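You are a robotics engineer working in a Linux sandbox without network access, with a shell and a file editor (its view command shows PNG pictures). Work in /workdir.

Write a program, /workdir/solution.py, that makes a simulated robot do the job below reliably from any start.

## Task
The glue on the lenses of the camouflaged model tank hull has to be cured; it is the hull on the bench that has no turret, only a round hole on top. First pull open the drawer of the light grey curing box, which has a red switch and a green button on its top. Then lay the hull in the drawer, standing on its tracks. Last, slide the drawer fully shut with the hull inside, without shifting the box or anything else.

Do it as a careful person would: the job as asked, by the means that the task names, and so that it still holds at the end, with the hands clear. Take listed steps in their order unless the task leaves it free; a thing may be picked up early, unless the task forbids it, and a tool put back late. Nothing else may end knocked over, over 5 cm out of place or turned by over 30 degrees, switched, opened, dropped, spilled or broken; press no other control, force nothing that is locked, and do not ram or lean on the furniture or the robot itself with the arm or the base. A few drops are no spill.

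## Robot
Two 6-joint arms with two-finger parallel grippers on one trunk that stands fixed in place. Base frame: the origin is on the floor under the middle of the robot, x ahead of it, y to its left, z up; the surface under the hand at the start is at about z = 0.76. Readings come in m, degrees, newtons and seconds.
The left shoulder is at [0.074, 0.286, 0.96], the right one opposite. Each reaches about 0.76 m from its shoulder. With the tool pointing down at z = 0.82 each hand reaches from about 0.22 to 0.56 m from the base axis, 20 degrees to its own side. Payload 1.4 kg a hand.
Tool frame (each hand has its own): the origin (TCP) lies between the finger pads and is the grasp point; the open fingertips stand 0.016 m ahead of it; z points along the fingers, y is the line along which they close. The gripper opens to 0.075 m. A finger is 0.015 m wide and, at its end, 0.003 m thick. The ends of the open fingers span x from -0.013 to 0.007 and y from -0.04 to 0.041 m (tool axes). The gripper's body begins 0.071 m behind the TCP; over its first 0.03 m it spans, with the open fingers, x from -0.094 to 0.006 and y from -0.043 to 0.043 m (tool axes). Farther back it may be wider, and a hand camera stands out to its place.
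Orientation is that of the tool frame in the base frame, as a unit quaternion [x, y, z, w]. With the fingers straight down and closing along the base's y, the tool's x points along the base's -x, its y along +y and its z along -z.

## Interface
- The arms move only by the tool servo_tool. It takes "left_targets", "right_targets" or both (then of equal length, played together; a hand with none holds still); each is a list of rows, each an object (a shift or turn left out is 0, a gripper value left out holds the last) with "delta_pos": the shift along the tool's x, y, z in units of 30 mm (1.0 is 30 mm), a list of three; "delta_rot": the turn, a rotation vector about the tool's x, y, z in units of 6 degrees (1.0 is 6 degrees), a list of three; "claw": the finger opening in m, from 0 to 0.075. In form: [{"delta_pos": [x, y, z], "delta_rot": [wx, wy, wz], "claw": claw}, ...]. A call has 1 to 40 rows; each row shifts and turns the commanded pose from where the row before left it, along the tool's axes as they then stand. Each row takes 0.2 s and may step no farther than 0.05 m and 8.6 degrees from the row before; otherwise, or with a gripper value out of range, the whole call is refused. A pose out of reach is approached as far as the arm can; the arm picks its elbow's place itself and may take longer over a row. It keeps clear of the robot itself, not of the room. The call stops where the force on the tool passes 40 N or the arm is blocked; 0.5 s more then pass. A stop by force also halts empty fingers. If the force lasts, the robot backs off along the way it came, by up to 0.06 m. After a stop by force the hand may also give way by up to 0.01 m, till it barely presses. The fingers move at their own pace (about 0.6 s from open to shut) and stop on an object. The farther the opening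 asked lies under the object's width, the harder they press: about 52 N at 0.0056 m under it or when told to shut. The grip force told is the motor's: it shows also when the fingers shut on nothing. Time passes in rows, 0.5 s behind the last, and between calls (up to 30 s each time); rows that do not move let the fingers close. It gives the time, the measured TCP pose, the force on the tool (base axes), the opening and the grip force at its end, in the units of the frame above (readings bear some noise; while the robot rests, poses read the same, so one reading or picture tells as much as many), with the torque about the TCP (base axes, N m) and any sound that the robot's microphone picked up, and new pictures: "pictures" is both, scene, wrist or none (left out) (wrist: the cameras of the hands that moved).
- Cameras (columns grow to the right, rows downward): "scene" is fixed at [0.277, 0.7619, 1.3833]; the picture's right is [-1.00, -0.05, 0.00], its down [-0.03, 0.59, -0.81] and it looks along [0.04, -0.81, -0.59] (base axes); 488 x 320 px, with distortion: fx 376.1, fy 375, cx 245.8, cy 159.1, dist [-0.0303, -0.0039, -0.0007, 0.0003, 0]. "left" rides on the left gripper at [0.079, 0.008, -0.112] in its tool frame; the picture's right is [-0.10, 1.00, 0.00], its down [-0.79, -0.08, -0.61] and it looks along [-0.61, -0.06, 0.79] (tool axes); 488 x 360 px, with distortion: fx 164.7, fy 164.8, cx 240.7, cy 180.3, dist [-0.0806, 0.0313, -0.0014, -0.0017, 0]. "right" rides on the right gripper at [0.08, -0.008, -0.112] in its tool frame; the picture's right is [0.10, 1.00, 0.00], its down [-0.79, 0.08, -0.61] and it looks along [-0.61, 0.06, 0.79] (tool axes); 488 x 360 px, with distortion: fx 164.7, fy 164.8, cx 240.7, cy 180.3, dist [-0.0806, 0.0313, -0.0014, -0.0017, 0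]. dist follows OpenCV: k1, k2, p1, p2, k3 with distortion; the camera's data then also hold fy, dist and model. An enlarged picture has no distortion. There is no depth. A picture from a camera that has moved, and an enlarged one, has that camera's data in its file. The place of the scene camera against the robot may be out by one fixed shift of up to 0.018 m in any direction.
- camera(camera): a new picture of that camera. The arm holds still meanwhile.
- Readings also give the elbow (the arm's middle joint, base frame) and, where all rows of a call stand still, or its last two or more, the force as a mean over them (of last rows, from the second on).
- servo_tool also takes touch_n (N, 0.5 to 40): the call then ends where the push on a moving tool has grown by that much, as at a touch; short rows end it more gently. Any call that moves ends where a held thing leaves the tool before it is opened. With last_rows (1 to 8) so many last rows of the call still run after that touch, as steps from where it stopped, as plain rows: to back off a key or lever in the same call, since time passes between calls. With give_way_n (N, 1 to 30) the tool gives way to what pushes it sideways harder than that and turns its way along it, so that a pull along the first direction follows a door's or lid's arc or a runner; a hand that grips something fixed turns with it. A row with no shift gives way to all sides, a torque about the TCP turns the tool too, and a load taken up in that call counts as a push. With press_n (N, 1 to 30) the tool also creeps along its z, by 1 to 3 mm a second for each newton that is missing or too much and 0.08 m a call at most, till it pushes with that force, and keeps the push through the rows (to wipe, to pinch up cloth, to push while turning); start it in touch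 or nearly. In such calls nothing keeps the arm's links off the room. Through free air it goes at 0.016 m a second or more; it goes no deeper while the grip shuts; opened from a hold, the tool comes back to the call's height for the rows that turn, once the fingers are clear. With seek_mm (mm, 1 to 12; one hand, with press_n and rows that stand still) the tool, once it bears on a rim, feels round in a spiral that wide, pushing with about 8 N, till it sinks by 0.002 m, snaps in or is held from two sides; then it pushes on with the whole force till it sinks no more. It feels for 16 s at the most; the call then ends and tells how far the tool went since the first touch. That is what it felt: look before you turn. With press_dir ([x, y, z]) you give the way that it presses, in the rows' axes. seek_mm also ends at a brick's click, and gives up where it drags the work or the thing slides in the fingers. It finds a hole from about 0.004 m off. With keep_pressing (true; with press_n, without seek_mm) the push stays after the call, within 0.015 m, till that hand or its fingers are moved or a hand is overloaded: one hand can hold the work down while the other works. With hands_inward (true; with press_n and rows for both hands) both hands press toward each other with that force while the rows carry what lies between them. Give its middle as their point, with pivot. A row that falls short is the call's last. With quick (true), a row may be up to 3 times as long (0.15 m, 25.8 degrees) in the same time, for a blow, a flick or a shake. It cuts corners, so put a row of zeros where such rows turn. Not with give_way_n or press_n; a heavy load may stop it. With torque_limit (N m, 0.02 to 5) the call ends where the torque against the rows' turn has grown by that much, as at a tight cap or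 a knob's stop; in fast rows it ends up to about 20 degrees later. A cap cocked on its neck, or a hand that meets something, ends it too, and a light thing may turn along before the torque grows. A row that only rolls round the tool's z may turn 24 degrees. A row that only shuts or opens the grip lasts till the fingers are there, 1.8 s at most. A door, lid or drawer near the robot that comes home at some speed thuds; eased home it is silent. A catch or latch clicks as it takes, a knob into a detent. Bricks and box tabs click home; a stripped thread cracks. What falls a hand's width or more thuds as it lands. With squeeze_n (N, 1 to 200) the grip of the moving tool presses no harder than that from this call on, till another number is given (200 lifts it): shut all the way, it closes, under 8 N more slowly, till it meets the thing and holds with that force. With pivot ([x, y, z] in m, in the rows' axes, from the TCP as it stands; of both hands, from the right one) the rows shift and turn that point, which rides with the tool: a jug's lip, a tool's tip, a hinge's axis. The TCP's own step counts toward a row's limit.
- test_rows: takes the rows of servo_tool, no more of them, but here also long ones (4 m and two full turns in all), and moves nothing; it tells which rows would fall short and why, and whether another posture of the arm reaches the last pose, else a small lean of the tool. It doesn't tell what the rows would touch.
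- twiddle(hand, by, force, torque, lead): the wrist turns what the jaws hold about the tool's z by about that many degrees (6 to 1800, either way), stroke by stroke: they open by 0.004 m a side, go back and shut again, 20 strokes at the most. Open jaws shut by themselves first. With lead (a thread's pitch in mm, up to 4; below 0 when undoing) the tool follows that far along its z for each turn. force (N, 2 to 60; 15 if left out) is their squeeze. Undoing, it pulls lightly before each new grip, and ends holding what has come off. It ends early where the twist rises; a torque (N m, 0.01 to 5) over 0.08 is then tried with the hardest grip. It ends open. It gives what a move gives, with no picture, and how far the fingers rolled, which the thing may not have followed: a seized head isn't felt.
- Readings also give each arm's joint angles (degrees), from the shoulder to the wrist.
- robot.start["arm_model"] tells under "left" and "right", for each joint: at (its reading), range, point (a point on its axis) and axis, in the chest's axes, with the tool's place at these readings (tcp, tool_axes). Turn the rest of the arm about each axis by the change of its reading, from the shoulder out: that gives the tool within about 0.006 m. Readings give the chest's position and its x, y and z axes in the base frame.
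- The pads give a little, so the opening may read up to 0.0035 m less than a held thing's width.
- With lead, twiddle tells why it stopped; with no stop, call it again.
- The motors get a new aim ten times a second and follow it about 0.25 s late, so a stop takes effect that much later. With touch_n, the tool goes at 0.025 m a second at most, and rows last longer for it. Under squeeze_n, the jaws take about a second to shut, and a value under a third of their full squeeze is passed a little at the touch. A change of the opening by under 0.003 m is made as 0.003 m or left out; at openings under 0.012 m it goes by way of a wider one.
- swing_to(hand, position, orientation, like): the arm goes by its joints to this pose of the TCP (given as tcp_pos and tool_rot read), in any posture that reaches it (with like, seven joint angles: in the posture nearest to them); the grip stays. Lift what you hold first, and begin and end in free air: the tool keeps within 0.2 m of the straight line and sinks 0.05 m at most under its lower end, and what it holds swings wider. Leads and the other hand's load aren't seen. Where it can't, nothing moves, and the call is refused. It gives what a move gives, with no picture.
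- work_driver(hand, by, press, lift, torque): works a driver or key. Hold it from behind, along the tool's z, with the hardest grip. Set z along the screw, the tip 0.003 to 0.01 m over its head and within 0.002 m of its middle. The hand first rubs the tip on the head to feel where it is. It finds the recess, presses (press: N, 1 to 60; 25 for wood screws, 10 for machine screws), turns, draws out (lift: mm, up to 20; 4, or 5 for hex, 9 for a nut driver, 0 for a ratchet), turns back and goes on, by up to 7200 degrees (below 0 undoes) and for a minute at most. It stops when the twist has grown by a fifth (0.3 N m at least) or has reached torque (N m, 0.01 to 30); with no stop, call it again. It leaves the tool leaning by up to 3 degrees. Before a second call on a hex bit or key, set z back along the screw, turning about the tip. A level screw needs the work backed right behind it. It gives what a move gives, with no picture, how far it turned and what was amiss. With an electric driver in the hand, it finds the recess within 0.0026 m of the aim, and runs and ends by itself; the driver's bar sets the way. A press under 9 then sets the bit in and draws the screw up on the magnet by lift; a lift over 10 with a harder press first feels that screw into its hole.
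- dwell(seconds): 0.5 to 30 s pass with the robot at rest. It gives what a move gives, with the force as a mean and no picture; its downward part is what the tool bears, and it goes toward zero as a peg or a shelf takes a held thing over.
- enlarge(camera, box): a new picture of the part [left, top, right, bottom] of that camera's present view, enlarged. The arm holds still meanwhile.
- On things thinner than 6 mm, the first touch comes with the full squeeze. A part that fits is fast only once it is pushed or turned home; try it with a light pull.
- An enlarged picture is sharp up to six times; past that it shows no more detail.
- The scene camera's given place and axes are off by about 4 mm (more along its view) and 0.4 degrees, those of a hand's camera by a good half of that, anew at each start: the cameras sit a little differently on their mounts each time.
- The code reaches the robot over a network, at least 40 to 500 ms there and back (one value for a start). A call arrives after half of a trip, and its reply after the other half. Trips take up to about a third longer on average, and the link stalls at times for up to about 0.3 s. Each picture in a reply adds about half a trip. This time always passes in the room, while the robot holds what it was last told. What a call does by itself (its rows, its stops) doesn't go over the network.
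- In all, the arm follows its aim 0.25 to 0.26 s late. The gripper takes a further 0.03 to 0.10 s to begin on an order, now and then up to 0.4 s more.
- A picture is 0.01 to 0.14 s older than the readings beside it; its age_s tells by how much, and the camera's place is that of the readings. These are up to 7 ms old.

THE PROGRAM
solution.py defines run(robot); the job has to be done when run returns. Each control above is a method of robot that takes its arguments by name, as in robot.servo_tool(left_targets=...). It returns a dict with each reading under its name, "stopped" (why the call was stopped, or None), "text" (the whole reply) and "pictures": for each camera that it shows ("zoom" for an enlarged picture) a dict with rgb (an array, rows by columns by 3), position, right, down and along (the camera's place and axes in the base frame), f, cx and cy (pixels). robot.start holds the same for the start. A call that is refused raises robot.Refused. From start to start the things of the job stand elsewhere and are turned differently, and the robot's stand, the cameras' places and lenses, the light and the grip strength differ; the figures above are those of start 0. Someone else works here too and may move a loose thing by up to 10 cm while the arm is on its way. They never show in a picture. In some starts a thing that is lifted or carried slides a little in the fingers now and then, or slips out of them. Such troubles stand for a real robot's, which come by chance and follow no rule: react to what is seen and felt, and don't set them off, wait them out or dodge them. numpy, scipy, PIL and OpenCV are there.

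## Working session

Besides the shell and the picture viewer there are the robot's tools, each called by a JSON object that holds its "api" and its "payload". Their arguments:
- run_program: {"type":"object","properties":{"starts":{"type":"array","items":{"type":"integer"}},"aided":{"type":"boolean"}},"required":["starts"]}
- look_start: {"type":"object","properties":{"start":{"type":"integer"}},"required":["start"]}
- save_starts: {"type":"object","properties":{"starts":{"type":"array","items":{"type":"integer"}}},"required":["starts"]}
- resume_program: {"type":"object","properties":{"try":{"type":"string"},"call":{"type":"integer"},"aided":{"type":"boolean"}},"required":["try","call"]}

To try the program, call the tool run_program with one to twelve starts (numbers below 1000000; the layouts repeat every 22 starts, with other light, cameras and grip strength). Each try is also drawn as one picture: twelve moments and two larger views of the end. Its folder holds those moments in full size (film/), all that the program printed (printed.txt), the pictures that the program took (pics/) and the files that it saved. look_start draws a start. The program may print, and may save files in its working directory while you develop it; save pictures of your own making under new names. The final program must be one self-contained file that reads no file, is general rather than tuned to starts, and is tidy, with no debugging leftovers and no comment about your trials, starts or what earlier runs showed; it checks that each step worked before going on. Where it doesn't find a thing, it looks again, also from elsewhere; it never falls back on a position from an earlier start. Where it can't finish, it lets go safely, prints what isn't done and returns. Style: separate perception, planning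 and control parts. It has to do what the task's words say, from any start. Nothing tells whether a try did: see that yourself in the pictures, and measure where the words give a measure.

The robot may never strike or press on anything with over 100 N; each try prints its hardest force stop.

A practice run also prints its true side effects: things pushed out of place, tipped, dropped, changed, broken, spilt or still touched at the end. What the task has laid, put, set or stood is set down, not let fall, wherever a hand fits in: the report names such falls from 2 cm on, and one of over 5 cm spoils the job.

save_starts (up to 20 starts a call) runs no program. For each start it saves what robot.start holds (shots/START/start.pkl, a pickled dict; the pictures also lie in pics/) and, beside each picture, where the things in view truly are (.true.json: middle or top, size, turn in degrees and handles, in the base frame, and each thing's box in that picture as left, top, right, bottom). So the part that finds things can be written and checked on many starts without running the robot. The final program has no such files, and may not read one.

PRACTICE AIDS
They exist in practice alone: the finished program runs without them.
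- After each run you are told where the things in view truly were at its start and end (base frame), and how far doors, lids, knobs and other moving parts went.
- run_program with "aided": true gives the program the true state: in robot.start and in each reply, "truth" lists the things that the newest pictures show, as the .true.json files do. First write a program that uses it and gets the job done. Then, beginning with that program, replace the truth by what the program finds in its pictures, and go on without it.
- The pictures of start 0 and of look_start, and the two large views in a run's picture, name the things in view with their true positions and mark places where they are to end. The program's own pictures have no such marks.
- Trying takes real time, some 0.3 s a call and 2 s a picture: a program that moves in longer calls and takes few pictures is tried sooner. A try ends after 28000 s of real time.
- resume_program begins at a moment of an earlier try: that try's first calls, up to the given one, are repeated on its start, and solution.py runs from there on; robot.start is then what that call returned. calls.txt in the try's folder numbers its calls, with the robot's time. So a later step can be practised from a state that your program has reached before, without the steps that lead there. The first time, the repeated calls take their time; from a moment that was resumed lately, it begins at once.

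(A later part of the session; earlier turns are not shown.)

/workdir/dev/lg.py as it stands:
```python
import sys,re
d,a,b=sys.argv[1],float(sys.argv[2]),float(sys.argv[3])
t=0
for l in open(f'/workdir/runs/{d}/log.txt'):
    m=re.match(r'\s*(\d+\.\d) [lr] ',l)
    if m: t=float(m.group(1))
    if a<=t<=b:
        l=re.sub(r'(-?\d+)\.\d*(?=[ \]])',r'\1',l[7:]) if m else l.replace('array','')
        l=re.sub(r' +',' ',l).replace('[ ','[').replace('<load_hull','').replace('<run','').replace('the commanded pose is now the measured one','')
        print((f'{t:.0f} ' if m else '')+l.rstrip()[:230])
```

{"api": "run_program", "payload": {"starts": [1038,1041,1031,1030,1016]}}

```text
start 1038: the program ran to its end; ended at 204 s after 153 calls; force stops 0; side effects: none; picture: runs/026_start1038/film.png
truly, at the start (base frame, m): curing box drawer middle [0.649, -0.28, 0.782], slid to 0.0 (shut 0.0, open 0.15); model tank hull middle [0.405, 0.294, 0.771], turned 174.0 degrees; black tweezers leaf middle [0.372, 0.021, 0.764], turned to -0.0 degrees (shut 0.0, open 2.0); black tweezers middle [0.377, 0.028, 0.764], turned 82.0 degrees; taped glue stand middle [0.477, 0.111, 0.779], turned -97.0 degrees; holographic foil sheet middle [0.495, 0.009, 0.76], its own corners [[0.432, 0.036, 0.76], [0.449, -0.042, 0.765], [0.558, -0.018, 0.76], [0.541, 0.06, 0.76]], 100% lying open; small parts tin middle [0.53, 0.084, 0.769], turned -90.0 degrees; used foil sheet middle [0.51, -0.062, 0.76], its own corners [[0.459, -0.043, 0.76], [0.473, -0.101, 0.76], [0.56, -0.081, 0.76], [0.547, -0.022, 0.76]], 100% lying open; foil snippet middle [0.565, 0.138, 0.76], its own corners [[0.555, 0.142, 0.76], [0.557, 0.13, 0.76], [0.575, 0.134, 0.76], [0.573,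 0.146, 0.76]], 100% lying open; foil snippet middle [0.566, 0.158, 0.76], its own corners [[0.558, 0.167, 0.76], [0.556, 0.151, 0.76], [0.574, 0.149, 0.76], [0.576, 0.165, 0.76]], 100% lying open; foil offcut middle [0.608, 0.152, 0.76], its own corners [[0.58, 0.191, 0.76], [0.589, 0.107, 0.76], [0.633, 0.111, 0.76], [0.635, 0.197, 0.76]], 100% lying open; curing box power switch middle [0.645, -0.215, 0.866], turned to 8.0 degrees (shut 8.0, open -8.0); curing box start button middle [0.645, -0.34, 0.867], slid to -0.0 (shut 0.0, open 0.004); curing box cord middle [0.517, -0.473, 0.775]; magnifying glass middle [0.71, 0.125, 0.769], turned -78.0 degrees; curing box middle [0.7, -0.28, 0.812], turned -90.0 degrees
truly, at the end (base frame, m): curing box drawer middle [0.649, -0.28, 0.782], slid to 0.0 (shut 0.0, open 0.15); model tank hull middle [0.676, -0.284, 0.783], turned 0.0 degrees; curing box cord middle [0.517, -0.473, 0.775]; curing box start button middle [0.645, -0.34, 0.867], slid to -0.0 (shut 0.0, open 0.004); taped glue stand middle [0.477, 0.111, 0.779], turned -97.0 degrees; outlet box switch middle [0.4, -0.645, 0.801], turned to -8.0 degrees (shut 8.0, open -8.0); model stowage box middle [0.555, 0.18, 0.761], turned 20.0 degrees; curing box power switch middle [0.645, -0.215, 0.866], turned to 8.0 degrees (shut 8.0, open -8.0); model road wheel middle [0.366, -0.068, 0.762], turned 50.0 degrees; rolled tape scrap middle [0.512, 0.116, 0.762], turned 7.0 degrees; model road wheel middle [0.38, -0.066, 0.762], turned 22.0 degrees; model road wheel middle [0.526, 0.123, 0.762], turned -69.0 degrees; curing box plug middle [0.485, -0.645, 0.812], turned 180.0 degrees; foil snippet middle [0.566, 0.158, 0.76], its own corners [[0.558, 0.167, 0.76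], [0.556, 0.151, 0.76], [0.574, 0.149, 0.76], [0.576, 0.165, 0.76]], 100% lying open; fume fan cord middle [0.615, -0.507, 0.779]; model hatch middle [0.512, 0.092, 0.765], turned -42.0 degrees
truly, parts that move: curing box drawer slides from 0 (shut) to 150 (open) mm: 0 at the start, 0 to 143.1 on the way, 0 at the end; black tweezers leaf turns from 0 (shut) to 2 (open) degrees: -0 at the start, -0 to -0 on the way, -0 at the end; curing box power switch turns from 8 (shut) to -8 (open) degrees: 8 at the start, 8 to 8 on the way, 8 at the end; curing box start button slides from 0 (shut) to 4 (open) mm: -0 at the start, -0 to -0 on the way, -0 at the end; fume fan switch turns from 8 (shut) to -8 (open) degrees: 8 at the start, 8 to 8 on the way, 8 at the end; fan rotor turns from 0 (shut) to 360 (open) degrees: 0 at the start, 0 to 0 on the way, 0 at the end; top bench pedestal drawer slides from 0 (shut) to 455 (open) mm: 0 at the start, 0 to 0 on the way, 0 at the end; outlet box switch turns from 8 (shut) to -8 (open) degrees: -8 at the start, -8 to -8 on the way, -8 at the end
Moving the hull: the hull slipped (hook).
Done: the hull stands in the shut drawer.

start 1041: the program ran to its end; ended at 221 s after 153 calls; force stops 0; side effects: none; picture: runs/026_start1041/film.png
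truly, at the start (base frame, m): curing box drawer middle [0.649, -0.23, 0.782], slid to 0.0 (shut 0.0, open 0.15); model tank hull middle [0.502, 0.272, 0.771], turned 15.0 degrees; black tweezers leaf middle [0.372, 0.07, 0.764], turned to -0.0 degrees (shut 0.0, open 2.0); black tweezers middle [0.377, 0.078, 0.764], turned 82.0 degrees; outlet box switch middle [0.4, -0.595, 0.801], turned to -8.0 degrees (shut 8.0, open -8.0); taped glue stand middle [0.477, 0.161, 0.779], turned -97.0 degrees; holographic foil sheet middle [0.495, 0.059, 0.76], its own corners [[0.432, 0.085, 0.76], [0.449, 0.008, 0.765], [0.558, 0.032, 0.76], [0.541, 0.11, 0.76]], 100% lying open; curing box plug middle [0.485, -0.595, 0.812], turned 180.0 degrees; used foil sheet middle [0.51, -0.012, 0.76], its own corners [[0.459, 0.007, 0.76], [0.473, -0.051, 0.76], [0.56, -0.031, 0.76], [0.547, 0.028, 0.76]], 100% lying open; small parts tin middle [0.53, 0.134, 0.769], turned -90.0 degrees; curing box cord middle [0.517, -0.424, 0.775]; foil snippet middle [0.565, 0.188, 0.76], its own corners [[0.555, 0.192, 0.76], [0.557, 0.18, 0.76], [0.575, 0.184, 0.76], [0.573, 0.196, 0.76]], 100% lying open; foil snippet middle [0.566, 0.208, 0.76], its own corners [[0.558, 0.217, 0.76], [0.556, 0.201, 0.76], [0.574, 0.199, 0.76], [0.576, 0.215, 0.76]], 100% lying open; fume fan plug middle [0.59, -0.595, 0.812], turned 180.0 degrees; foil offcut middle [0.608, 0.201, 0.76], its own corners [[0.58, 0.241, 0.76], [0.589, 0.157, 0.76], [0.633, 0.161, 0.76], [0.635, 0.247, 0.76]], 100% lying open; fume fan cord middle [0.615, -0.457, 0.779]
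truly, at the end (base frame, m): curing box drawer middle [0.649, -0.23, 0.782], slid to 0.0 (shut 0.0, open 0.15); model tank hull middle [0.673, -0.227, 0.783], turned 2.0 degrees; curing box cord middle [0.517, -0.424, 0.775]; glue needle middle [0.479, 0.159, 0.795], turned -90.0 degrees; outlet box switch middle [0.4, -0.595, 0.801], turned to -8.0 degrees (shut 8.0, open -8.0); taped glue stand middle [0.477, 0.161, 0.779], turned -97.0 degrees; curing box plug middle [0.485, -0.595, 0.812], turned 180.0 degrees; nearly empty bag of model parts middle [0.475, 0.554, 0.765]; curing box start button middle [0.645, -0.29, 0.867], slid to -0.0 (shut 0.0, open 0.004); model stowage box middle [0.555, 0.23, 0.761], turned 20.0 degrees; rolled tape scrap middle [0.512, 0.166, 0.762], turned 7.0 degrees; model road wheel middle [0.526, 0.172, 0.762], turned -69.0 degrees; foil snippet middle [0.563, 0.207, 0.76], its own corners [[0.555, 0.216, 0.76], [0.554, 0.2, 0.76], [0.571, 0.198, 0.76], [0.573, 0.214, 0.76]], 100% lying open; model hatch middle [0.511, 0.14, 0.765], turned -40.0 degrees; model hatch middle [0.523, 0.146, 0.765], turned 45.0 degrees; fume fan cord middle [0.615, -0.457, 0.779]
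truly, parts that move: curing box drawer slides from 0 (shut) to 150 (open) mm: 0 at the start, 0 to 144.4 on the way, 0 at the end; black tweezers leaf turns from 0 (shut) to 2 (open) degrees: -0 at the start, -0 to -0 on the way, -0 at the end; outlet box switch turns from 8 (shut) to -8 (open) degrees: -8 at the start, -8 to -8 on the way, -8 at the end; curing box start button slides from 0 (shut) to 4 (open) mm: -0 at the start, -0 to -0 on the way, -0 at the end; curing box power switch turns from 8 (shut) to -8 (open) degrees: 8 at the start, 8 to 8 on the way, 8 at the end; fume fan switch turns from 8 (shut) to -8 (open) degrees: 8 at the start, 8 to 8 on the way, 8 at the end; fan rotor turns from 0 (shut) to 360 (open) degrees: 0 at the start, 0 to 0 on the way, 0 at the end; top bench pedestal drawer slides from 0 (shut) to 455 (open) mm: 0 at the start, 0 to 0 on the way, 0 at the end
Moving the hull: the hull slipped (hook).
Done: the hull stands in the shut drawer.

start 1031: the program ran to its end; ended at 203 s after 156 calls; force stops 0; side effects: box was pushed out of place; picture: runs/026_start1031/film.png
truly, at the start (base frame, m): curing box drawer middle [0.649, -0.23, 0.782], slid to 0.0 (shut 0.0, open 0.15); model tank hull middle [0.498, 0.321, 0.771], turned -73.0 degrees; black tweezers leaf middle [0.372, 0.07, 0.764], turned to -0.0 degrees (shut 0.0, open 2.0); black tweezers middle [0.377, 0.078, 0.764], turned 82.0 degrees; model road wheel middle [0.366, -0.018, 0.762], turned 50.0 degrees; model road wheel middle [0.38, -0.016, 0.762], turned 22.0 degrees; taped glue stand middle [0.477, 0.161, 0.779], turned -97.0 degrees; curing box cord middle [0.517, -0.424, 0.775]; holographic foil sheet middle [0.495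, 0.059, 0.76], its own corners [[0.432, 0.085, 0.76], [0.449, 0.008, 0.765], [0.558, 0.032, 0.76], [0.541, 0.11, 0.76]], 100% lying open; small parts tin middle [0.53, 0.134, 0.769], turned -90.0 degrees; curing box start button middle [0.645, -0.29, 0.867], slid to -0.0 (shut 0.0, open 0.004); used foil sheet middle [0.51, -0.012, 0.76], its own corners [[0.459, 0.007, 0.76], [0.473, -0.051, 0.76], [0.56, -0.031, 0.76], [0.547, 0.028, 0.76]], 100% lying open; curing box power switch middle [0.645, -0.165, 0.866], turned to 8.0 degrees (shut 8.0, open -8.0); foil snippet middle [0.565, 0.188, 0.76], its own corners [[0.555, 0.192, 0.76], [0.557, 0.18, 0.76], [0.575, 0.184, 0.76], [0.573, 0.196, 0.76]], 100% lying open; foil snippet middle [0.566, 0.208, 0.76], its own corners [[0.558, 0.217, 0.76], [0.556, 0.201, 0.76], [0.574, 0.199, 0.76], [0.576, 0.215, 0.76]], 100% lying open; outlet box switch middle [0.4, -0.595, 0.801], turned to -8.0 degrees (shut 8.0, open -8.0)
truly, at the end (base frame, m): curing box drawer middle [0.649, -0.23, 0.782], slid to 0.0 (shut 0.0, open 0.15); model tank hull middle [0.675, -0.233, 0.783], turned 179.0 degrees; curing box cord middle [0.517, -0.424, 0.775]; glue needle middle [0.479, 0.159, 0.795], turned -90.0 degrees; outlet box switch middle [0.4, -0.595, 0.801], turned to -8.0 degrees (shut 8.0, open -8.0); taped glue stand middle [0.477, 0.161, 0.779], turned -97.0 degrees; curing box plug middle [0.485, -0.595, 0.812], turned 180.0 degrees; curing box start button middle [0.645, -0.29, 0.867], slid to -0.0 (shut 0.0, open 0.004); nearly empty bag of model parts middle [0.475, 0.554, 0.765]; rolled tape scrap middle [0.512, 0.166, 0.762], turned 7.0 degrees; model road wheel middle [0.526, 0.172, 0.762], turned -69.0 degrees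; foil snippet middle [0.564, 0.207, 0.76], its own corners [[0.555, 0.215, 0.76], [0.555, 0.199, 0.76], [0.573, 0.199, 0.76], [0.573, 0.215, 0.76]], 100% lying open; fume fan cord middle [0.615, -0.457, 0.779]; black tweezers leaf middle [0.372, 0.07, 0.764], turned to -0.0 degrees (shut 0.0, open 2.0); black tweezers middle [0.377, 0.078, 0.764], turned 82.0 degrees; model stowage box middle [0.515, 0.13, 0.766], turned -61.0 degrees
truly, parts that move: curing box drawer slides from 0 (shut) to 150 (open) mm: 0 at the start, 0 to 142.4 on the way, 0 at the end; black tweezers leaf turns from 0 (shut) to 2 (open) degrees: -0 at the start, -0 to -0 on the way, -0 at the end; curing box start button slides from 0 (shut) to 4 (open) mm: -0 at the start, -0 to -0 on the way, -0 at the end; curing box power switch turns from 8 (shut) to -8 (open) degrees: 8 at the start, 8 to 8 on the way, 8 at the end; outlet box switch turns from 8 (shut) to -8 (open) degrees: -8 at the start, -8 to -8 on the way, -8 at the end; fume fan switch turns from 8 (shut) to -8 (open) degrees: 8 at the start, 8 to 8 on the way, 8 at the end; fan rotor turns from 0 (shut) to 360 (open) degrees: 0 at the start, 0 to 0 on the way, 0 at the end; top bench pedestal drawer slides from 0 (shut) to 455 (open) mm: 0 at the start, 0 to 0 on the way, 0 at the end
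Moving the hull: the hull slipped (hook).
Done: the hull stands in the shut drawer.

start 1030: the program ran to its end; ended at 215 s after 155 calls; force stops 0; side effects: none; picture: runs/026_start1030/film.png
truly, at the start (base frame, m): curing box drawer middle [0.599, -0.18, 0.782], slid to 0.0 (shut 0.0, open 0.15); model tank hull middle [0.535, 0.393, 0.771], turned 46.0 degrees; outlet box switch middle [0.35, -0.545, 0.801], turned to -8.0 degrees (shut 8.0, open -8.0); curing box plug middle [0.435, -0.545, 0.812], turned 180.0 degrees; black tweezers leaf middle [0.322, 0.12, 0.764], turned to -0.0 degrees (shut 0.0, open 2.0); black tweezers middle [0.327, 0.128, 0.764], turned 82.0 degrees; fume fan plug middle [0.54, -0.545, 0.812], turned 180.0 degrees; clear backing film middle [0.388, 0.054, 0.76], its own corners [[0.371, 0.076, 0.76], [0.384, 0.027, 0.76], [0.405, 0.033, 0.76], [0.393, 0.081, 0.76]], 100% lying open; curing box cord middle [0.467, -0.374, 0.775]; holographic foil sheet middle [0.445, 0.109, 0.76], its own corners [[0.382, 0.135, 0.76], [0.399, 0.058, 0.765], [0.508, 0.082, 0.76], [0.491, 0.16, 0.76]], 100% lying open; taped glue stand middle [0.427, 0.211, 0.779], turned -97.0 degrees; used foil sheet middle [0.46, 0.038, 0.76], its own corners [[0.409, 0.057, 0.76], [0.423, -0.001, 0.76], [0.51, 0.019, 0.76], [0.497, 0.078, 0.76]], 100% lying open; fume fan cord middle [0.565, -0.407, 0.779]; small parts tin middle [0.48, 0.184, 0.769], turned -90.0 degrees; fume fan switch middle [0.7, -0.43, 0.936], turned to 8.0 degrees (shut 8.0, open -8.0); fan rotor middle [0.698, -0.43, 0.855], turned to 0.0 degrees (shut 0.0, open 360.0)
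truly, at the end (base frame, m): curing box drawer middle [0.599, -0.18, 0.782], slid to 0.0 (shut 0.0, open 0.15); model tank hull middle [0.622, -0.182, 0.783], turned 1.0 degrees; curing box cord middle [0.467, -0.374, 0.775]; glue needle middle [0.429, 0.209, 0.795], turned -90.0 degrees; outlet box switch middle [0.35, -0.545, 0.801], turned to -8.0 degrees (shut 8.0, open -8.0); taped glue stand middle [0.427, 0.211, 0.779], turned -97.0 degrees; curing box plug middle [0.435, -0.545, 0.812], turned 180.0 degrees; rolled tape scrap middle [0.462, 0.216, 0.762], turned 7.0 degrees; model stowage box middle [0.505, 0.28, 0.761], turned 20.0 degrees; model road wheel middle [0.477, 0.222, 0.762], turned -69.0 degrees; foil snippet middle [0.516, 0.258, 0.76], its own corners [[0.508, 0.267, 0.76], [0.506, 0.251, 0.76], [0.524, 0.249, 0.76], [0.526, 0.265, 0.76]], 100% lying open; model stowage box middle [0.465, 0.181, 0.766], turned -61.0 degrees; fume fan cord middle [0.565, -0.407, 0.779]; foil snippet middle [0.515, 0.238, 0.76], its own corners [[0.505, 0.242, 0.76], [0.507, 0.23, 0.76], [0.525, 0.234, 0.76], [0.523, 0.246, 0.76]], 100% lying open; small parts tin middle [0.48, 0.184, 0.769], turned -90.0 degrees; model hatch middle [0.475, 0.179, 0.765], turned -7.0 degrees
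truly, parts that move: curing box drawer slides from 0 (shut) to 150 (open) mm: 0 at the start, 0 to 144.5 on the way, 0 at the end; outlet box switch turns from 8 (shut) to -8 (open) degrees: -8 at the start, -8 to -8 on the way, -8 at the end; black tweezers leaf turns from 0 (shut) to 2 (open) degrees: -0 at the start, -0 to -0 on the way, -0 at the end; fume fan switch turns from 8 (shut) to -8 (open) degrees: 8 at the start, 8 to 8 on the way, 8 at the end; fan rotor turns from 0 (shut) to 360 (open) degrees: 0 at the start, 0 to 0 on the way, 0 at the end; curing box start button slides from 0 (shut) to 4 (open) mm: -0 at the start, -0 to -0 on the way, -0 at the end; curing box power switch turns from 8 (shut) to -8 (open) degrees: 8 at the start, 8 to 8 on the way, 8 at the end
Moving the hull: the hull slipped (hook).
Done: the hull stands in the shut drawer.

start 1016: the program ran to its end; ended at 272 s after 206 calls; force stops 0; side effects: chip on the floor; chip was pushed out of place; glue needle was pushed out of place; picture: runs/026_start1016/film.png
truly, at the start (base frame, m): curing box drawer middle [0.649, -0.28, 0.782], slid to 0.0 (shut 0.0, open 0.15); model tank hull middle [0.405, 0.294, 0.771], turned 174.0 degrees; black tweezers leaf middle [0.372, 0.02, 0.764], turned to -0.0 degrees (shut 0.0, open 2.0); black tweezers middle [0.377, 0.028, 0.764], turned 82.0 degrees; taped glue stand middle [0.477, 0.111, 0.779], turned -97.0 degrees; holographic foil sheet middle [0.495, 0.009, 0.76], its own corners [[0.432, 0.035, 0.76], [0.449, -0.042, 0.765], [0.558, -0.018, 0.76], [0.541, 0.06, 0.76]], 100% lying open; used foil sheet middle [0.51, -0.062, 0.76], its own corners [[0.459, -0.043, 0.76], [0.473, -0.101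, 0.76], [0.56, -0.081, 0.76], [0.547, -0.022, 0.76]], 100% lying open; small parts tin middle [0.53, 0.084, 0.769], turned -90.0 degrees; curing box cord middle [0.517, -0.474, 0.775]; curing box power switch middle [0.645, -0.215, 0.866], turned to 8.0 degrees (shut 8.0, open -8.0); curing box start button middle [0.645, -0.34, 0.867], slid to -0.0 (shut 0.0, open 0.004); foil snippet middle [0.565, 0.138, 0.76], its own corners [[0.555, 0.142, 0.76], [0.557, 0.13, 0.76], [0.575, 0.134, 0.76], [0.573, 0.146, 0.76]], 100% lying open; foil snippet middle [0.566, 0.158, 0.76], its own corners [[0.558, 0.167, 0.76], [0.556, 0.151, 0.76], [0.574, 0.149, 0.76], [0.576, 0.165, 0.76]], 100% lying open; foil offcut middle [0.608, 0.151, 0.76], its own corners [[0.58, 0.191, 0.76], [0.589, 0.107, 0.76], [0.633, 0.111, 0.76], [0.635, 0.197, 0.76]], 100% lying open; curing box middle [0.7, -0.28, 0.812], turned -90.0 degrees; outlet box switch middle [0.4, -0.645, 0.801], turned to -8.0 degrees (shut 8.0, open -8.0)
truly, at the end (base frame, m): curing box drawer middle [0.649, -0.28, 0.782], slid to 0.0 (shut 0.0, open 0.15); model tank hull middle [0.672, -0.282, 0.783], turned -179.0 degrees; curing box cord middle [0.517, -0.474, 0.775]; curing box start button middle [0.645, -0.34, 0.867], slid to -0.0 (shut 0.0, open 0.004); glue needle middle [0.497, 0.089, 0.794], turned -130.0 degrees; outlet box switch middle [0.4, -0.645, 0.801], turned to -8.0 degrees (shut 8.0, open -8.0); curing box power switch middle [0.645, -0.215, 0.866], turned to 8.0 degrees (shut 8.0, open -8.0); model road wheel middle [0.366, -0.068, 0.762], turned 50.0 degrees; model road wheel middle [0.38, -0.066, 0.762], turned 22.0 degrees; model road wheel middle [0.526, 0.126, 0.762], turned -70.0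 degrees; taped glue stand middle [0.49, 0.09, 0.779], turned -120.0 degrees; curing box plug middle [0.485, -0.645, 0.812], turned 180.0 degrees; foil snippet middle [0.566, 0.158, 0.76], its own corners [[0.558, 0.167, 0.76], [0.556, 0.151, 0.76], [0.574, 0.149, 0.76], [0.576, 0.165, 0.76]], 100% lying open; rolled tape scrap middle [0.527, 0.109, 0.762], turned 32.0 degrees; fume fan cord middle [0.615, -0.507, 0.779]; foil snippet middle [0.565, 0.138, 0.76], its own corners [[0.555, 0.142, 0.76], [0.557, 0.13, 0.76], [0.575, 0.134, 0.76], [0.573, 0.146, 0.76]], 100% lying open
truly, parts that move: curing box drawer slides from 0 (shut) to 150 (open) mm: 0 at the start, 0 to 143.3 on the way, 0 at the end; black tweezers leaf turns from 0 (shut) to 2 (open) degrees: -0 at the start, -0 to -0 on the way, -0 at the end; curing box power switch turns from 8 (shut) to -8 (open) degrees: 8 at the start, 8 to 8 on the way, 8 at the end; curing box start button slides from 0 (shut) to 4 (open) mm: -0 at the start, -0 to -0 on the way, -0 at the end; outlet box switch turns from 8 (shut) to -8 (open) degrees: -8 at the start, -8 to -8 on the way, -8 at the end; fume fan switch turns from 8 (shut) to -8 (open) degrees: 8 at the start, 8 to 8 on the way, 8 at the end; fan rotor turns from 0 (shut) to 360 (open) degrees: 0 at the start, 0 to 0 on the way, 0 at the end; top bench pedestal drawer slides from 0 (shut) to 455 (open) mm: 0 at the start, 0 to 0 on the way, 0 at the end
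Moving the hull: the hull slipped (hook).
Moving the hull: the fingers did not take the hull squarely.
Moving the hull: something is in the left hand's way.
Done: the hull stands in the shut drawer.
```

```bash
cd /workdir && diff -rq src bak/src_025; tail -3 solution.py; python dev/lg.py 026_start1016 70 190 | grep -v "shift<\|settle<" | cut -c1-150 | head -100; echo; grep -h "HOOK\|barest" runs/026_*/log.txt
```

```text
    _carry0(hand, position, tool, pace)
Job.carry = staticmethod(_carry)
WANT0, WANT1 = 0.25, 0.22
71 l [436 259 857] err [1 1 4] att [-61 26 0] F [3 1 -2] gap 49 carry<_carry<stage
73 l [435 117 857] err [0 1 2] att [-78 26 0] F [-7 2 -1] gap 49 _carry<stage
HOOK at [-255.1 418.6 87.7] -78.04745664253083
 grip 0.06 -> 59.8 0.2 [437.3 117.2 858.5]
 grip 0.0 -> 0.0 37.9 [437.6 117.1 858.7]
 grip 0.018 -> 18.0 0.0 [437.6 117.1 858.7]
81 l [437 117 882] err [-0 -0 -7] att [-77 25 0] F [0 0 -1] gap 18 rise<release<let_go
84 l [335 346 981] err [-0 -1 1] att [9 15 -0] F [-4 -1 -4] gap 18 fly<rest<make_way_for<view_from
86 r [409 -287 1029] err [-4 -0 -8] att [1 33 0] F [-4 -1 -4 ] gap 75 fly<view_from<study_box<locate_box
 find_box v13 [686.6 -274.6 760.5] head 1.6 travel 0.0
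 fit_box v13 [710.1 -272.8 747.9] head 1.3 travel 149.6 tilt [0.1 -0.2] score 130 panel 0.97
89 r [343 -347 985] err [7 0 5] att [-9 17 -0] F [0 0 2] gap 75 fly<rest<make_way_for<view_from
91 l [424 142 919] err [1 4 4] att [-23 18 0] F [-7 3 -1] gap 18 fly<view_from<study_hull<locate_hull
 grip 0.075 -> 74.8 0.1 [425.4 141.2 920. ]
 find_hull v14 (([449.9, 101.7, 781. ]), 94, 0) 1.7/0.69
 find_hull v14 (([450. , 101.7, 781. ]), 94, 0) 1.7/0.69
 grasp ((0, 0, 0), 26, 0.075, 0) of 420
 grasp ((0, 0, 0), 26, 0.075, 0) of 420
96 l [448 100 853] err [-1 -1 0] att [-85 26 0] F [-3 0 -0] gap 74 hover_over<pick<stage
 find_hull v15 (([441.7, 88.4, 781. ]), 102, 0) 1.7/0.62
 find_hull v15 (([441.6, 88.5, 781. ]), 102, 0) 1.7/0.62
99 l [444 104 841] err [-5 2 -11] att [-85 25 -1] F [-1 0 -2] gap 74 hover_over<pick<stage
 grasp ((0, 0, 0), 26, 0.075, 0) of 420
100 l [444 87 857] err [2 -1 4] att [-77 26 -0] F [5 -1 0] gap 74 hover_over<pick<stage
 find_hull v16 (([435.4, 89.2, 781. ]), 94, 0) 1.9/0.58
 find_hull v16 (([435.4, 89.2, 781. ]), 94, 0) 1.9/0.58
 grasp ((0, 0, 0), 26, 0.075, 0) of 1
109 l [438 87 788] err [3 -1 16 ] att [-86 26 1] F [1 0 8] gap 74 touch_down<pick<stage
 find_hull v17 (([426.8, 80.8, 781. ]), 102, 0) 1.5/0.62
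 find_hull v17 (([426.1, 84.7, 781. ]), 93, 0) 1.5/0.55
 grip 0.0 -> 61.9 21.8 [440.1 77.3 798.4]
120 l [441 75 794] err [0 -1 13] att [-87 29 1] F [0 0 9] gap 61 touch_down<let_go
 grip 0.075 -> 74.8 0.8 [437.9 74.3 793.3]
126 l [421 85 861] err [-16 11 -28] att [-84 25 -5] F [-3 0 -1] gap 74 rise<release<let_go
127 l [421 85 889] err [-0 -0 -0] att [-84 25 -5] F [1 0 -3] gap 74 rise<release<let_go
131 l [334 346 981] err [-1 -2 1] att [9 15 -0] F [-2 0 -2] gap 74 fly<rest<make_way_for<view_from ['heard: thud, thud']
132 r [408 -288 1026] err [-5 -2 -11] att [1 32 0] F [-0 -0 -0] gap 75 fly<view_from<study_box<locate_box
 find_box v18 [688.8 -273.9 760.5] head 1.5 travel 0.0
 fit_box v18 [708.3 -273.2 747.8] head 1.3 travel 148.4 tilt [-0.2 0.2] score 126 panel 0.98
135 r [343 -347 989] err [7 1 9] att [-9 17 0] F [2 0 2] gap 75 fly<rest<make_way_for<view_from
138 l [411 111 920] err [3 3 5] att [-27 18 0] F [-5 2 -2] gap 74 fly<view_from<study_hull<locate_hull
 find_hull v19 (([432.6, 83.7, 781. ]), 104, 0) 1.7/0.72
 find_hull v19 (([432.6, 83.6, 781. ]), 104, 0) 1.7/0.72
 grasp ((0, -0.016, 0), 26, 0.075, 1) of 420
 grasp ((0, -0.016, 0), 26, 0.075, 1) of 420
141 l [428 96 854] err [-0 -2 1] att [-76 26 0] F [-4 0 -0] gap 74 hover_over<pick<stage
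 find_hull v20 (([428.4, 73.9, 781. ]), 97, 0) 2.1/0.67
 find_hull v20 (([428.4, 73.9, 781. ]), 97, 0) 2.1/0.67
 grasp ((0, -0.016, 0), 26, 0.075, 0) of 1
148 l [421 88 839] err [-23 5 -50] att [-83 24 -3] F [2 -1 -2] gap 74 rise<fly<rest<make_way_for
150 l [421 88 889] err [-0 0 -0] att [-83 24 -3] F [-1 0 -3 ] gap 74 rise<fly<rest<make_way_for
153 l [337 344 979] err [1 -4 -0] att [9 14 -1] F [-0 -0 -3] gap 74 fly<rest<make_way_for<view_from
155 r [408 -289 1027] err [-5 -3 -10] att [1 33 0] F [-4 -1 -4] gap 75 fly<view_from<study_box<locate_box
 find_box v21 [688.1 -274.6 760.5] head 1.2 travel 0.0
 fit_box v21 [709.6 -273.2 748.1] head 1.3 travel 149.4 tilt [-0. -0.] score 128 panel 0.97
158 r [342 -347 987] err [6 1 7] att [-9 17 -0 ] F [-4 2 -0] gap 75 fly<rest<make_way_for<view_from
160 l [435 110 920] err [3 5 5] att [-26 18 0] F [-5 3 -2] gap 74 fly<view_from<study_hull<locate_hull
 find_hull v22 (([431.4, 86.1, 781. ]), 97, 0) 1.5/0.78
 find_hull v22 (([431.4, 86.1, 781. ]), 97, 0) 1.5/0.78
 grasp ((0, 0.016, 0), 26, 0.075, 1) of 420
 grasp ((0, 0.016, 0), 26, 0.075, 1) of 420
163 l [432 70 853] err [-0 -0 0] att [-83 25 -0] F [-5 2 0] gap 74 hover_over<pick<stage
 find_hull v23 (([427.8, 81.3, 781. ]), 96, 0) 2.2/0.74
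 find_hull v23 (([427.6, 81.3, 781. ]), 96, 0) 2.2/0.74
 grasp ((0, 0.016, 0), 26, 0.075, 0) of 1
169 l [437 60 790] err [8 -4 17] att [-84 27 2] F [-2 1 9] gap 74 touch_down<pick<stage
 find_hull v24 (([430.3, 82.6, 781. ]), 48, 0) 2.2/0.56
 find_hull v24 (([430.3, 82.5, 781. ]), 48, 0) 2.2/0.56
 grip 0.0 -> 49.6 24.7 [432.7 62.1 789.9]
174 l [424 67 818] err [-8 5 -16] att [-82 24 -2] F [0 -0 -3] gap 49 carry<_carry<pick<stage
 find_hull v25 (([425.3, 101. , 818.1]), 54, 0) 1.9/0.67
 barest_route [[424, 67, -83], [453, -63, -98], [453, -111, -101], [393, -170, -111]] lift 0.075
176 l [427 65 856] err [2 -2 4 ] att [-83 26 0] F [6 -3 -2] gap 49 carry<_carry<stage
178 l [453 -61 860] err [0 2 7] att [-97 26 0] F [-10 7 -1 ] gap 49 carry<_carry<stage
179 l [453 -110 852] err [0 0 -0] att [-102 27 2] F [-11 10 -2] gap 49 carry<_carry<stage
181 l [393 -170 853] err [-0 -0 0] att [-112 27 2] F [-4 4 -1] gap 49 carry<_carry<stage
187 l [396 -175 793] err [3 -5 20] att [-111 26 1] F [5 -5 3] gap 49 touch_down<set_down<stage
 grip 0.075 -> 74.5 0.0 [395.9 -173.8 803.3]

    barest_route [[399, 302, -89], [435, 257, -61], [435, -75, -100], [405, -141, -111]] lift 0.075
HOOK at [-255.1  418.6   87.7] -78.04745664253083
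    barest_route [[424, 67, -83], [453, -63, -98], [453, -111, -101], [393, -170, -111]] lift 0.075
    barest_route [[533, 393, -45], [577, 169, -69], [577, 88, -77], [377, -14, -106]] lift 0.045
HOOK at [-104.5  444.8   63.1] -60.326433885096826
    barest_route [[568, 262, -51], [586, 150, -71], [586, 108, -75], [376, -17, -106]] lift 0.075
    barest_route [[486, 414, 18], [579, 231, -8], [579, 71, -24], [429, -43, -105]] lift 0.075
HOOK at [-140.6  439.9  103.5] -10.12559809135062
    barest_route [[573, 205, -15], [580, 181, -13], [580, 71, -24], [430, -39, -105]] lift 0.075
    barest_route [[402, 294, 84], [608, 187, -12], [608, 58, -24], [408, -134, -111]] lift 0.075
HOOK at [-79.1 378.4  83.4] -21.036172485666025
    barest_route [[622, 96, -21], [544, -37, -35], [544, -61, -37], [404, -145, -111]] lift 0.075
    barest_route [[502, 267, -75], [591, 235, -7], [591, 91, -21], [421, -54, -105]] lift 0.075
HOOK at [-115.6  386.3   98.8] -14.74685901084563
    barest_route [[589, 171, -15], [559, 44, -27], [559, 21, -29], [419, -60, -105]] lift 0.075
```

```bash
cd /workdir && for f in runs/*/log.txt; do if grep -q "left the tool" $f; then echo "== $f"; grep -B2 "left the tool" $f | grep -v "^--" | cut -c1-150; fi; done | head -90; ls runs | sed 's/_.*//' | sort | uniq -c | tr '\n' ' '
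```

```text
== runs/009_start11/log.txt
claw       t=55.4 left [539.9 338.8 780.1] err [0.9 0.8 1.8] [ 0.1  0.  -0.3] Fz -0.2 gap 0.0499 21.8  
   PIC LPg ([0.542, 0.338, 0.771], 20.0, 0) 0.1427 [0.506, -0.23, 0.782]
lift       t=57.8 left [539.4 337.8 846.6] err [-0.5 -1.  -3.5] [ 0.1  0.3 -0.1] Fz -0.4 gap 0.0341 0.1 stopped in row 5 (left hand): the held thing l
== runs/011_start114/log.txt
  80.8 l [478.8 322.7 833.1] err [ -6.4  -1.8 -18.1] att [-69.7  25.5  -2. ] F [ 0.4  0.2 -3.5] gap 49.4 carry<pick<stage<load_hull  
    find_hull v13 (array([481.6, 318. , 833.1]), 108) 2.2/0.86
  83.2 l [450.7 309.2 845.4] err [55.7 26.5 -5.8] att [-45.8  25.2  -0.9] F [-2.5  0.3 -1.7] gap 20.5 carry<stage<load_hull<run stopped in row 5 (left
== runs/012_start118/log.txt
    find_hull v27 (array([ 400.4, -116.5,  781. ]), 173) 1.4/0.90
   grip 0.0 -> 49.0 24.5 [ 420.8 -119.8  796.4]
 170.2 r [ 415.7 -122.1  815.6] err [ -5.1  -2.3 -47.5] att [-7.2 -1.5 -0.7] F [-0.3  1.5 -2.9] gap 39.4 carry<pick<lay_in_tray<load_hull stopped in r
== runs/012_start121/log.txt
    find_hull v36 (array([485.2, -64.5, 781. ]), 167) 2.2/0.88
   grip 0.0 -> 49.6 21.1 [487.7 -65.1 778.6]
 288.0 l [484.8 -62.5 838.2] err [ -2.9   2.6 -10. ] att [-14.4  24.9   0.7] F [-0.6  0.1 -0.4] gap 33.6 carry<pick<stage<load_hull stopped in row 6 (
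== runs/013_start121/log.txt
    find_hull v11 (array([532.9, 337.7, 825.2]), 119) 1.9/0.74
  71.3 l [421.9 306.7 851.8] err [3.  1.8 3.9] att [ 0.1 26.7  0.7] F [ 7.   0.2 -1.7] gap 49.6 carry<stage<load_hull<run  
  73.1 l [423.1 222.1 856.6] err [  4.2 274.2   8.7] att [-25.4  27.6   1.6] F [1.2 0.1 0.6] gap 29.6 carry<stage<load_hull<run stopped in row 5 (left
== runs/013_start125/log.txt
    find_hull v13 (array([491. , 417.7, 781. ]), 92) 2.1/0.91 1.6/0.09
   grip 0.0 -> 49.6 20.8 [487.9 420.  777.1]
  83.5 l [483.6 420.1 824.2] err [ -4.3   0.1 -22.4] att [90.5 25.8  1.4] F [ 4.8  0.4 -1. ] gap 14.5 carry<pick<stage<load_hull stopped in row 6 (lef
== runs/015_start126/log.txt
    find_hull v15 (array([302.6, -63.5, 781. ]), 57) 1.6/0.78
   grip 0.0 -> 49.3 25.5 [302.7 -65.7 777.8]
 119.3 r [298.9 -69.3 819.6] err [ -3.8  -3.6 -27.4] att [56.3 -1.2  0.2] F [-2.3 -2.3  1.2] gap 26.6 carry<pick<lay_in_tray<load_hull stopped in row 
== runs/015_start128/log.txt
    find_hull v17 (array([361.4, -51.8, 844.8]), 71) 1.6/0.77 0.8/-
 145.6 r [375.4   6.6 841.7] err [3.9 2.2 8.9] att [73.   1.2 -0.5] F [-7.  -7.  -0.5] gap 49.5 carry<lay_in_tray<load_hull<run  
 148.1 r [486.7   3.  820.6] err [-3.9  2.4 -2.2] att [88.1  4.9 -6.9] F [10.2  8.  -0.8] gap 33.5 carry<lay_in_tray<load_hull<run stopped in row 6 (r
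== runs/017_start122/log.txt
  76.0 l [454.2 337.2 833.6] err [ -5.8  -0.8 -12.7] att [88.9 26.1  2. ] F [ 2.   0.1 -2.5] gap 49.6 carry<_carry<pick<stage  
    find_hull v12 (array([456.2, 348.5, 833.6]), 90, 0) 2.0/0.87
  80.2 l [432.6 306.9 851.5] err [11.2  9.7  3.6] att [20.1 27.3  0.3] F [-1.5 -0.4  0.5] gap 0.6 carry<_carry<stage<load_hull stopped in row 11 (left
== runs/017_start126/log.txt
    find_hull v24 (array([ 430.1, -111.6,  838.8]), 69, 0) 1.5/0.69
 194.7 r [440.8 -42.4 848.1] err [ 2.2  1.8 10.2] att [85.2  1.  -0.9] F [2.2 1.4 0.8] gap 49.3 carry<_carry<lay_in_tray<load_hull  ['stops so far: 1,
 196.5 r [439.2 -42.7 833. ] err [0.6 1.5 5.1] att [85.2  0.4 -0.1] F [-5.5 -3.4 -0.5] gap 26.2 carry<_carry<lay_in_tray<load_hull stopped in row 2 (r
== runs/017_start130/log.txt
    find_hull v11 (array([459.6, 385.8, 781. ]), 143, 0) 2.3/0.83
   grip 0.0 -> 49.5 23.7 [463.2 385.  776.2]
  73.8 l [457.7 381.9 834.2] err [ -5.5  -3.1 -11.7] att [-37.3  25.1  -1.5] F [ 5.1  1.9 -0.3] gap 3.5 carry<_carry<pick<stage stopped in row 6 (left
== runs/018_start122/log.txt
    find_hull v17 (array([414.4, -75.1, 781. ]), 70, 0) 1.6/0.82
   grip 0.0 -> 49.6 24.8 [417.  -73.4 778.2]
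 130.1 r [417.  -73.2 835. ] err [  0.    0.2 -11.7] att [70.4 -0.3 -0. ] F [0.7 1.6 0. ] gap 16.6 carry<_carry<pick<lay_in_tray stopped in row 6 (rig
 212.5 r [ 525.6 -199.6  839.9] err [ -4.9  -1.1 -15.3] att [88.9 -0.5  1.5] F [ 4.9  1.6 -2. ] gap 49.6 carry<_carry<pick<lay_in_tray  
    find_hull v27 (array([ 526.5, -162.4,  839.9]), 91, 0) 1.7/0.97
 215.2 r [ 530.2 -267.1  822.6] err [2.6 1.3 6. ] att [88.6  0.1 -0.5] F [-2.7  0.2  0.1] gap 26.6 carry<_carry<lay_in_tray<load_hull stopped in row 4
== runs/018_start127/log.txt
    find_hull v11 (array([456.5, 343.4, 781. ]), 111, 0) 2.2/0.68
   grip 0.0 -> 49.6 25.3 [457.8 336.3 775.2]
  71.3 l [454.5 335.8 820.6] err [ -3.3  -0.5 -24.7] att [-71.8  26.   -1.2] F [-2.1  0.  -0.4] gap 21.2 carry<_carry<pick<stage stopped in row 5 (lef
    find_hull v15 (array([449.4, 342.3, 781. ]), 111, 0) 2.1/0.62
   grip 0.0 -> 49.3 26.1 [450.2 334.8 775.2]
 104.5 l [446.4 334.7 831.7] err [ -3.8  -0.1 -13.1] att [-71.2  25.4  -1.2] F [-0.7  0.7  0. ] gap 16.8 carry<_carry<pick<stage stopped in row 6 (lef
    find_hull v30 (array([ 532.8, -166.8,  789.6]), 87, 12) 1.6/0.73
   grip 0.0 -> 50.2 22.9 [ 534.2 -154.3  780.1]
 233.6 r [ 525.7 -157.8  837.9] err [ -1.2  -4.1 -12. ] att [84.7 -0.5 -4.9] F [-2.2 -1.3  0.5] gap 21.5 carry<_carry<pick<lay_in_tray stopped in row 
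== runs/018_start129/log.txt
    find_hull v17 (array([415.7, -66. , 834.1]), 76, 0) 1.5/0.79
 108.2 r [420.4 -55.4 838.8] err [ 1.6 -0.7  1.6] att [79.2  0.1  0.3] F [ 4.   2.6 -2.4] gap 49.7 carry<_carry<lay_in_tray<load_hull  
 109.5 r [483.7 -52.9 845.4] err [-36.3   4.9  18.2] att [88.   3.3 -6.2] F [-2.5 -0.9 -0.5] gap 37.8 carry<_carry<lay_in_tray<load_hull stopped in ro
 180.3 r [ 522.3 -115.7  830.6] err [ -5.4  -1.4 -14.2] att [-84.9   0.2  -2. ] F [ 5.   1.4 -2.1] gap 49.7 carry<_carry<pick<lay_in_tray  
    find_hull v27 (array([ 526.2, -123.2,  830.6]), 95, 0) 1.2/0.66
 182.3 r [520.1 -57.6 838.2] err [ 1.2 -1.7  1. ] att [-85.   -0.8   2.9] F [-2.6 -0.7 -1.3] gap 33.5 carry<_carry<lay_in_tray<load_hull stopped in ro
== runs/020_start1009/log.txt
    find_hull v10 (array([482.5, 318.5, 781. ]), 13, 0) 2.3/0.77
   grip 0.0 -> 49.5 22.2 [487.5 319.6 773. ]
  62.0 l [482.9 318.4 831.1] err [ -4.6  -1.2 -11.7] att [13.8 24.3  0.5] F [-1.2  0.4 -1.5] gap 26.1 carry<pick<stage<load_hull stopped in row 6 (lef
== runs/021_start1015/log.txt
    find_hull v15 (array([312.7, -12.9, 781. ]), 67, 0) 1.8/0.84
   grip 0.0 -> 49.4 21.5 [315.4 -14.8 777.2]
 105.0 r [308.2 -17.6 822.9] err [ -7.2  -2.8 -23.6] att [66.2 -1.6  1.2] F [-1.6 -0.7 -2.1] gap 33.8 carry<pick<lay_in_tray<load_hull stopped in row 
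== runs/023_start1008/log.txt
    find_hull v22 (array([367.9, -16.3, 831.6]), 72, 0) 1.6/0.79
 159.8 r [370.9  -8.2 838.1] err [ 2.6 -0.   2.1] att [73.9  0.2  0.2] F [-2.5 -4.3 -2.4] gap 49.5 carry<_carry<lay_in_tray<load_hull  
 161.7 r [469.6  -5.8 843.2] err [-13.5   8.3  17.2] att [86.4  4.6 -5.3] F [1.8 2.2 0.7] gap 33.5 carry<_carry<lay_in_tray<load_hull stopped in row 6
== runs/024_start1007/log.txt
    find_hull v12 (array([455.2, 321. , 833.3]), 110, 0) 2.1/0.81
    lane_to_spot [451.  335.3 -67.9] -> [(([609.1, 100.5, 847.9]), -51), (([609.1,  57.8, 847.9]), -56)] -> [429.1 -91.7 -97.4]
  71.3 l [498.9 271.6 848. ] err [-95.2 148.8   1.5] att [-64.   26.9   0.8] F [-1.6  0.5 -0.4] gap 35.3 _carry<stage<load_hull<run stopped in row 5 (
== runs/025_start1029/log.txt
    find_hull v13 (array([422.3, 282.8, 781. ]), 117, 0) 1.9/0.66 1.1/-
   grip 0.0 -> 49.7 21.2 [422.1 278.4 774.7]
  74.4 l [417.5 278.8 810. ] err [-4.6  0.4 -9.8] att [-65.4  25.7  -1.1] F [-2.7  0.7  0.5] gap 20.4 carry<pick<stage<load_hull stopped in row 4 (lef
    find_hull v17 (array([413.6, 283. , 781. ]), 121, 0) 2.0/0.66 1.1/-
   grip 0.0 -> 49.4 25.5 [414.4 282.  774.8]
      1 003       1 004       1 005       1 006       1 007       1 008       8 009       1 010       6 011       6 012       6 013       1 014       5 015       4 016       4 017       4 018       6 019       8 020       8 021       4 022       3 023       4 024       8 025       5 026 
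```

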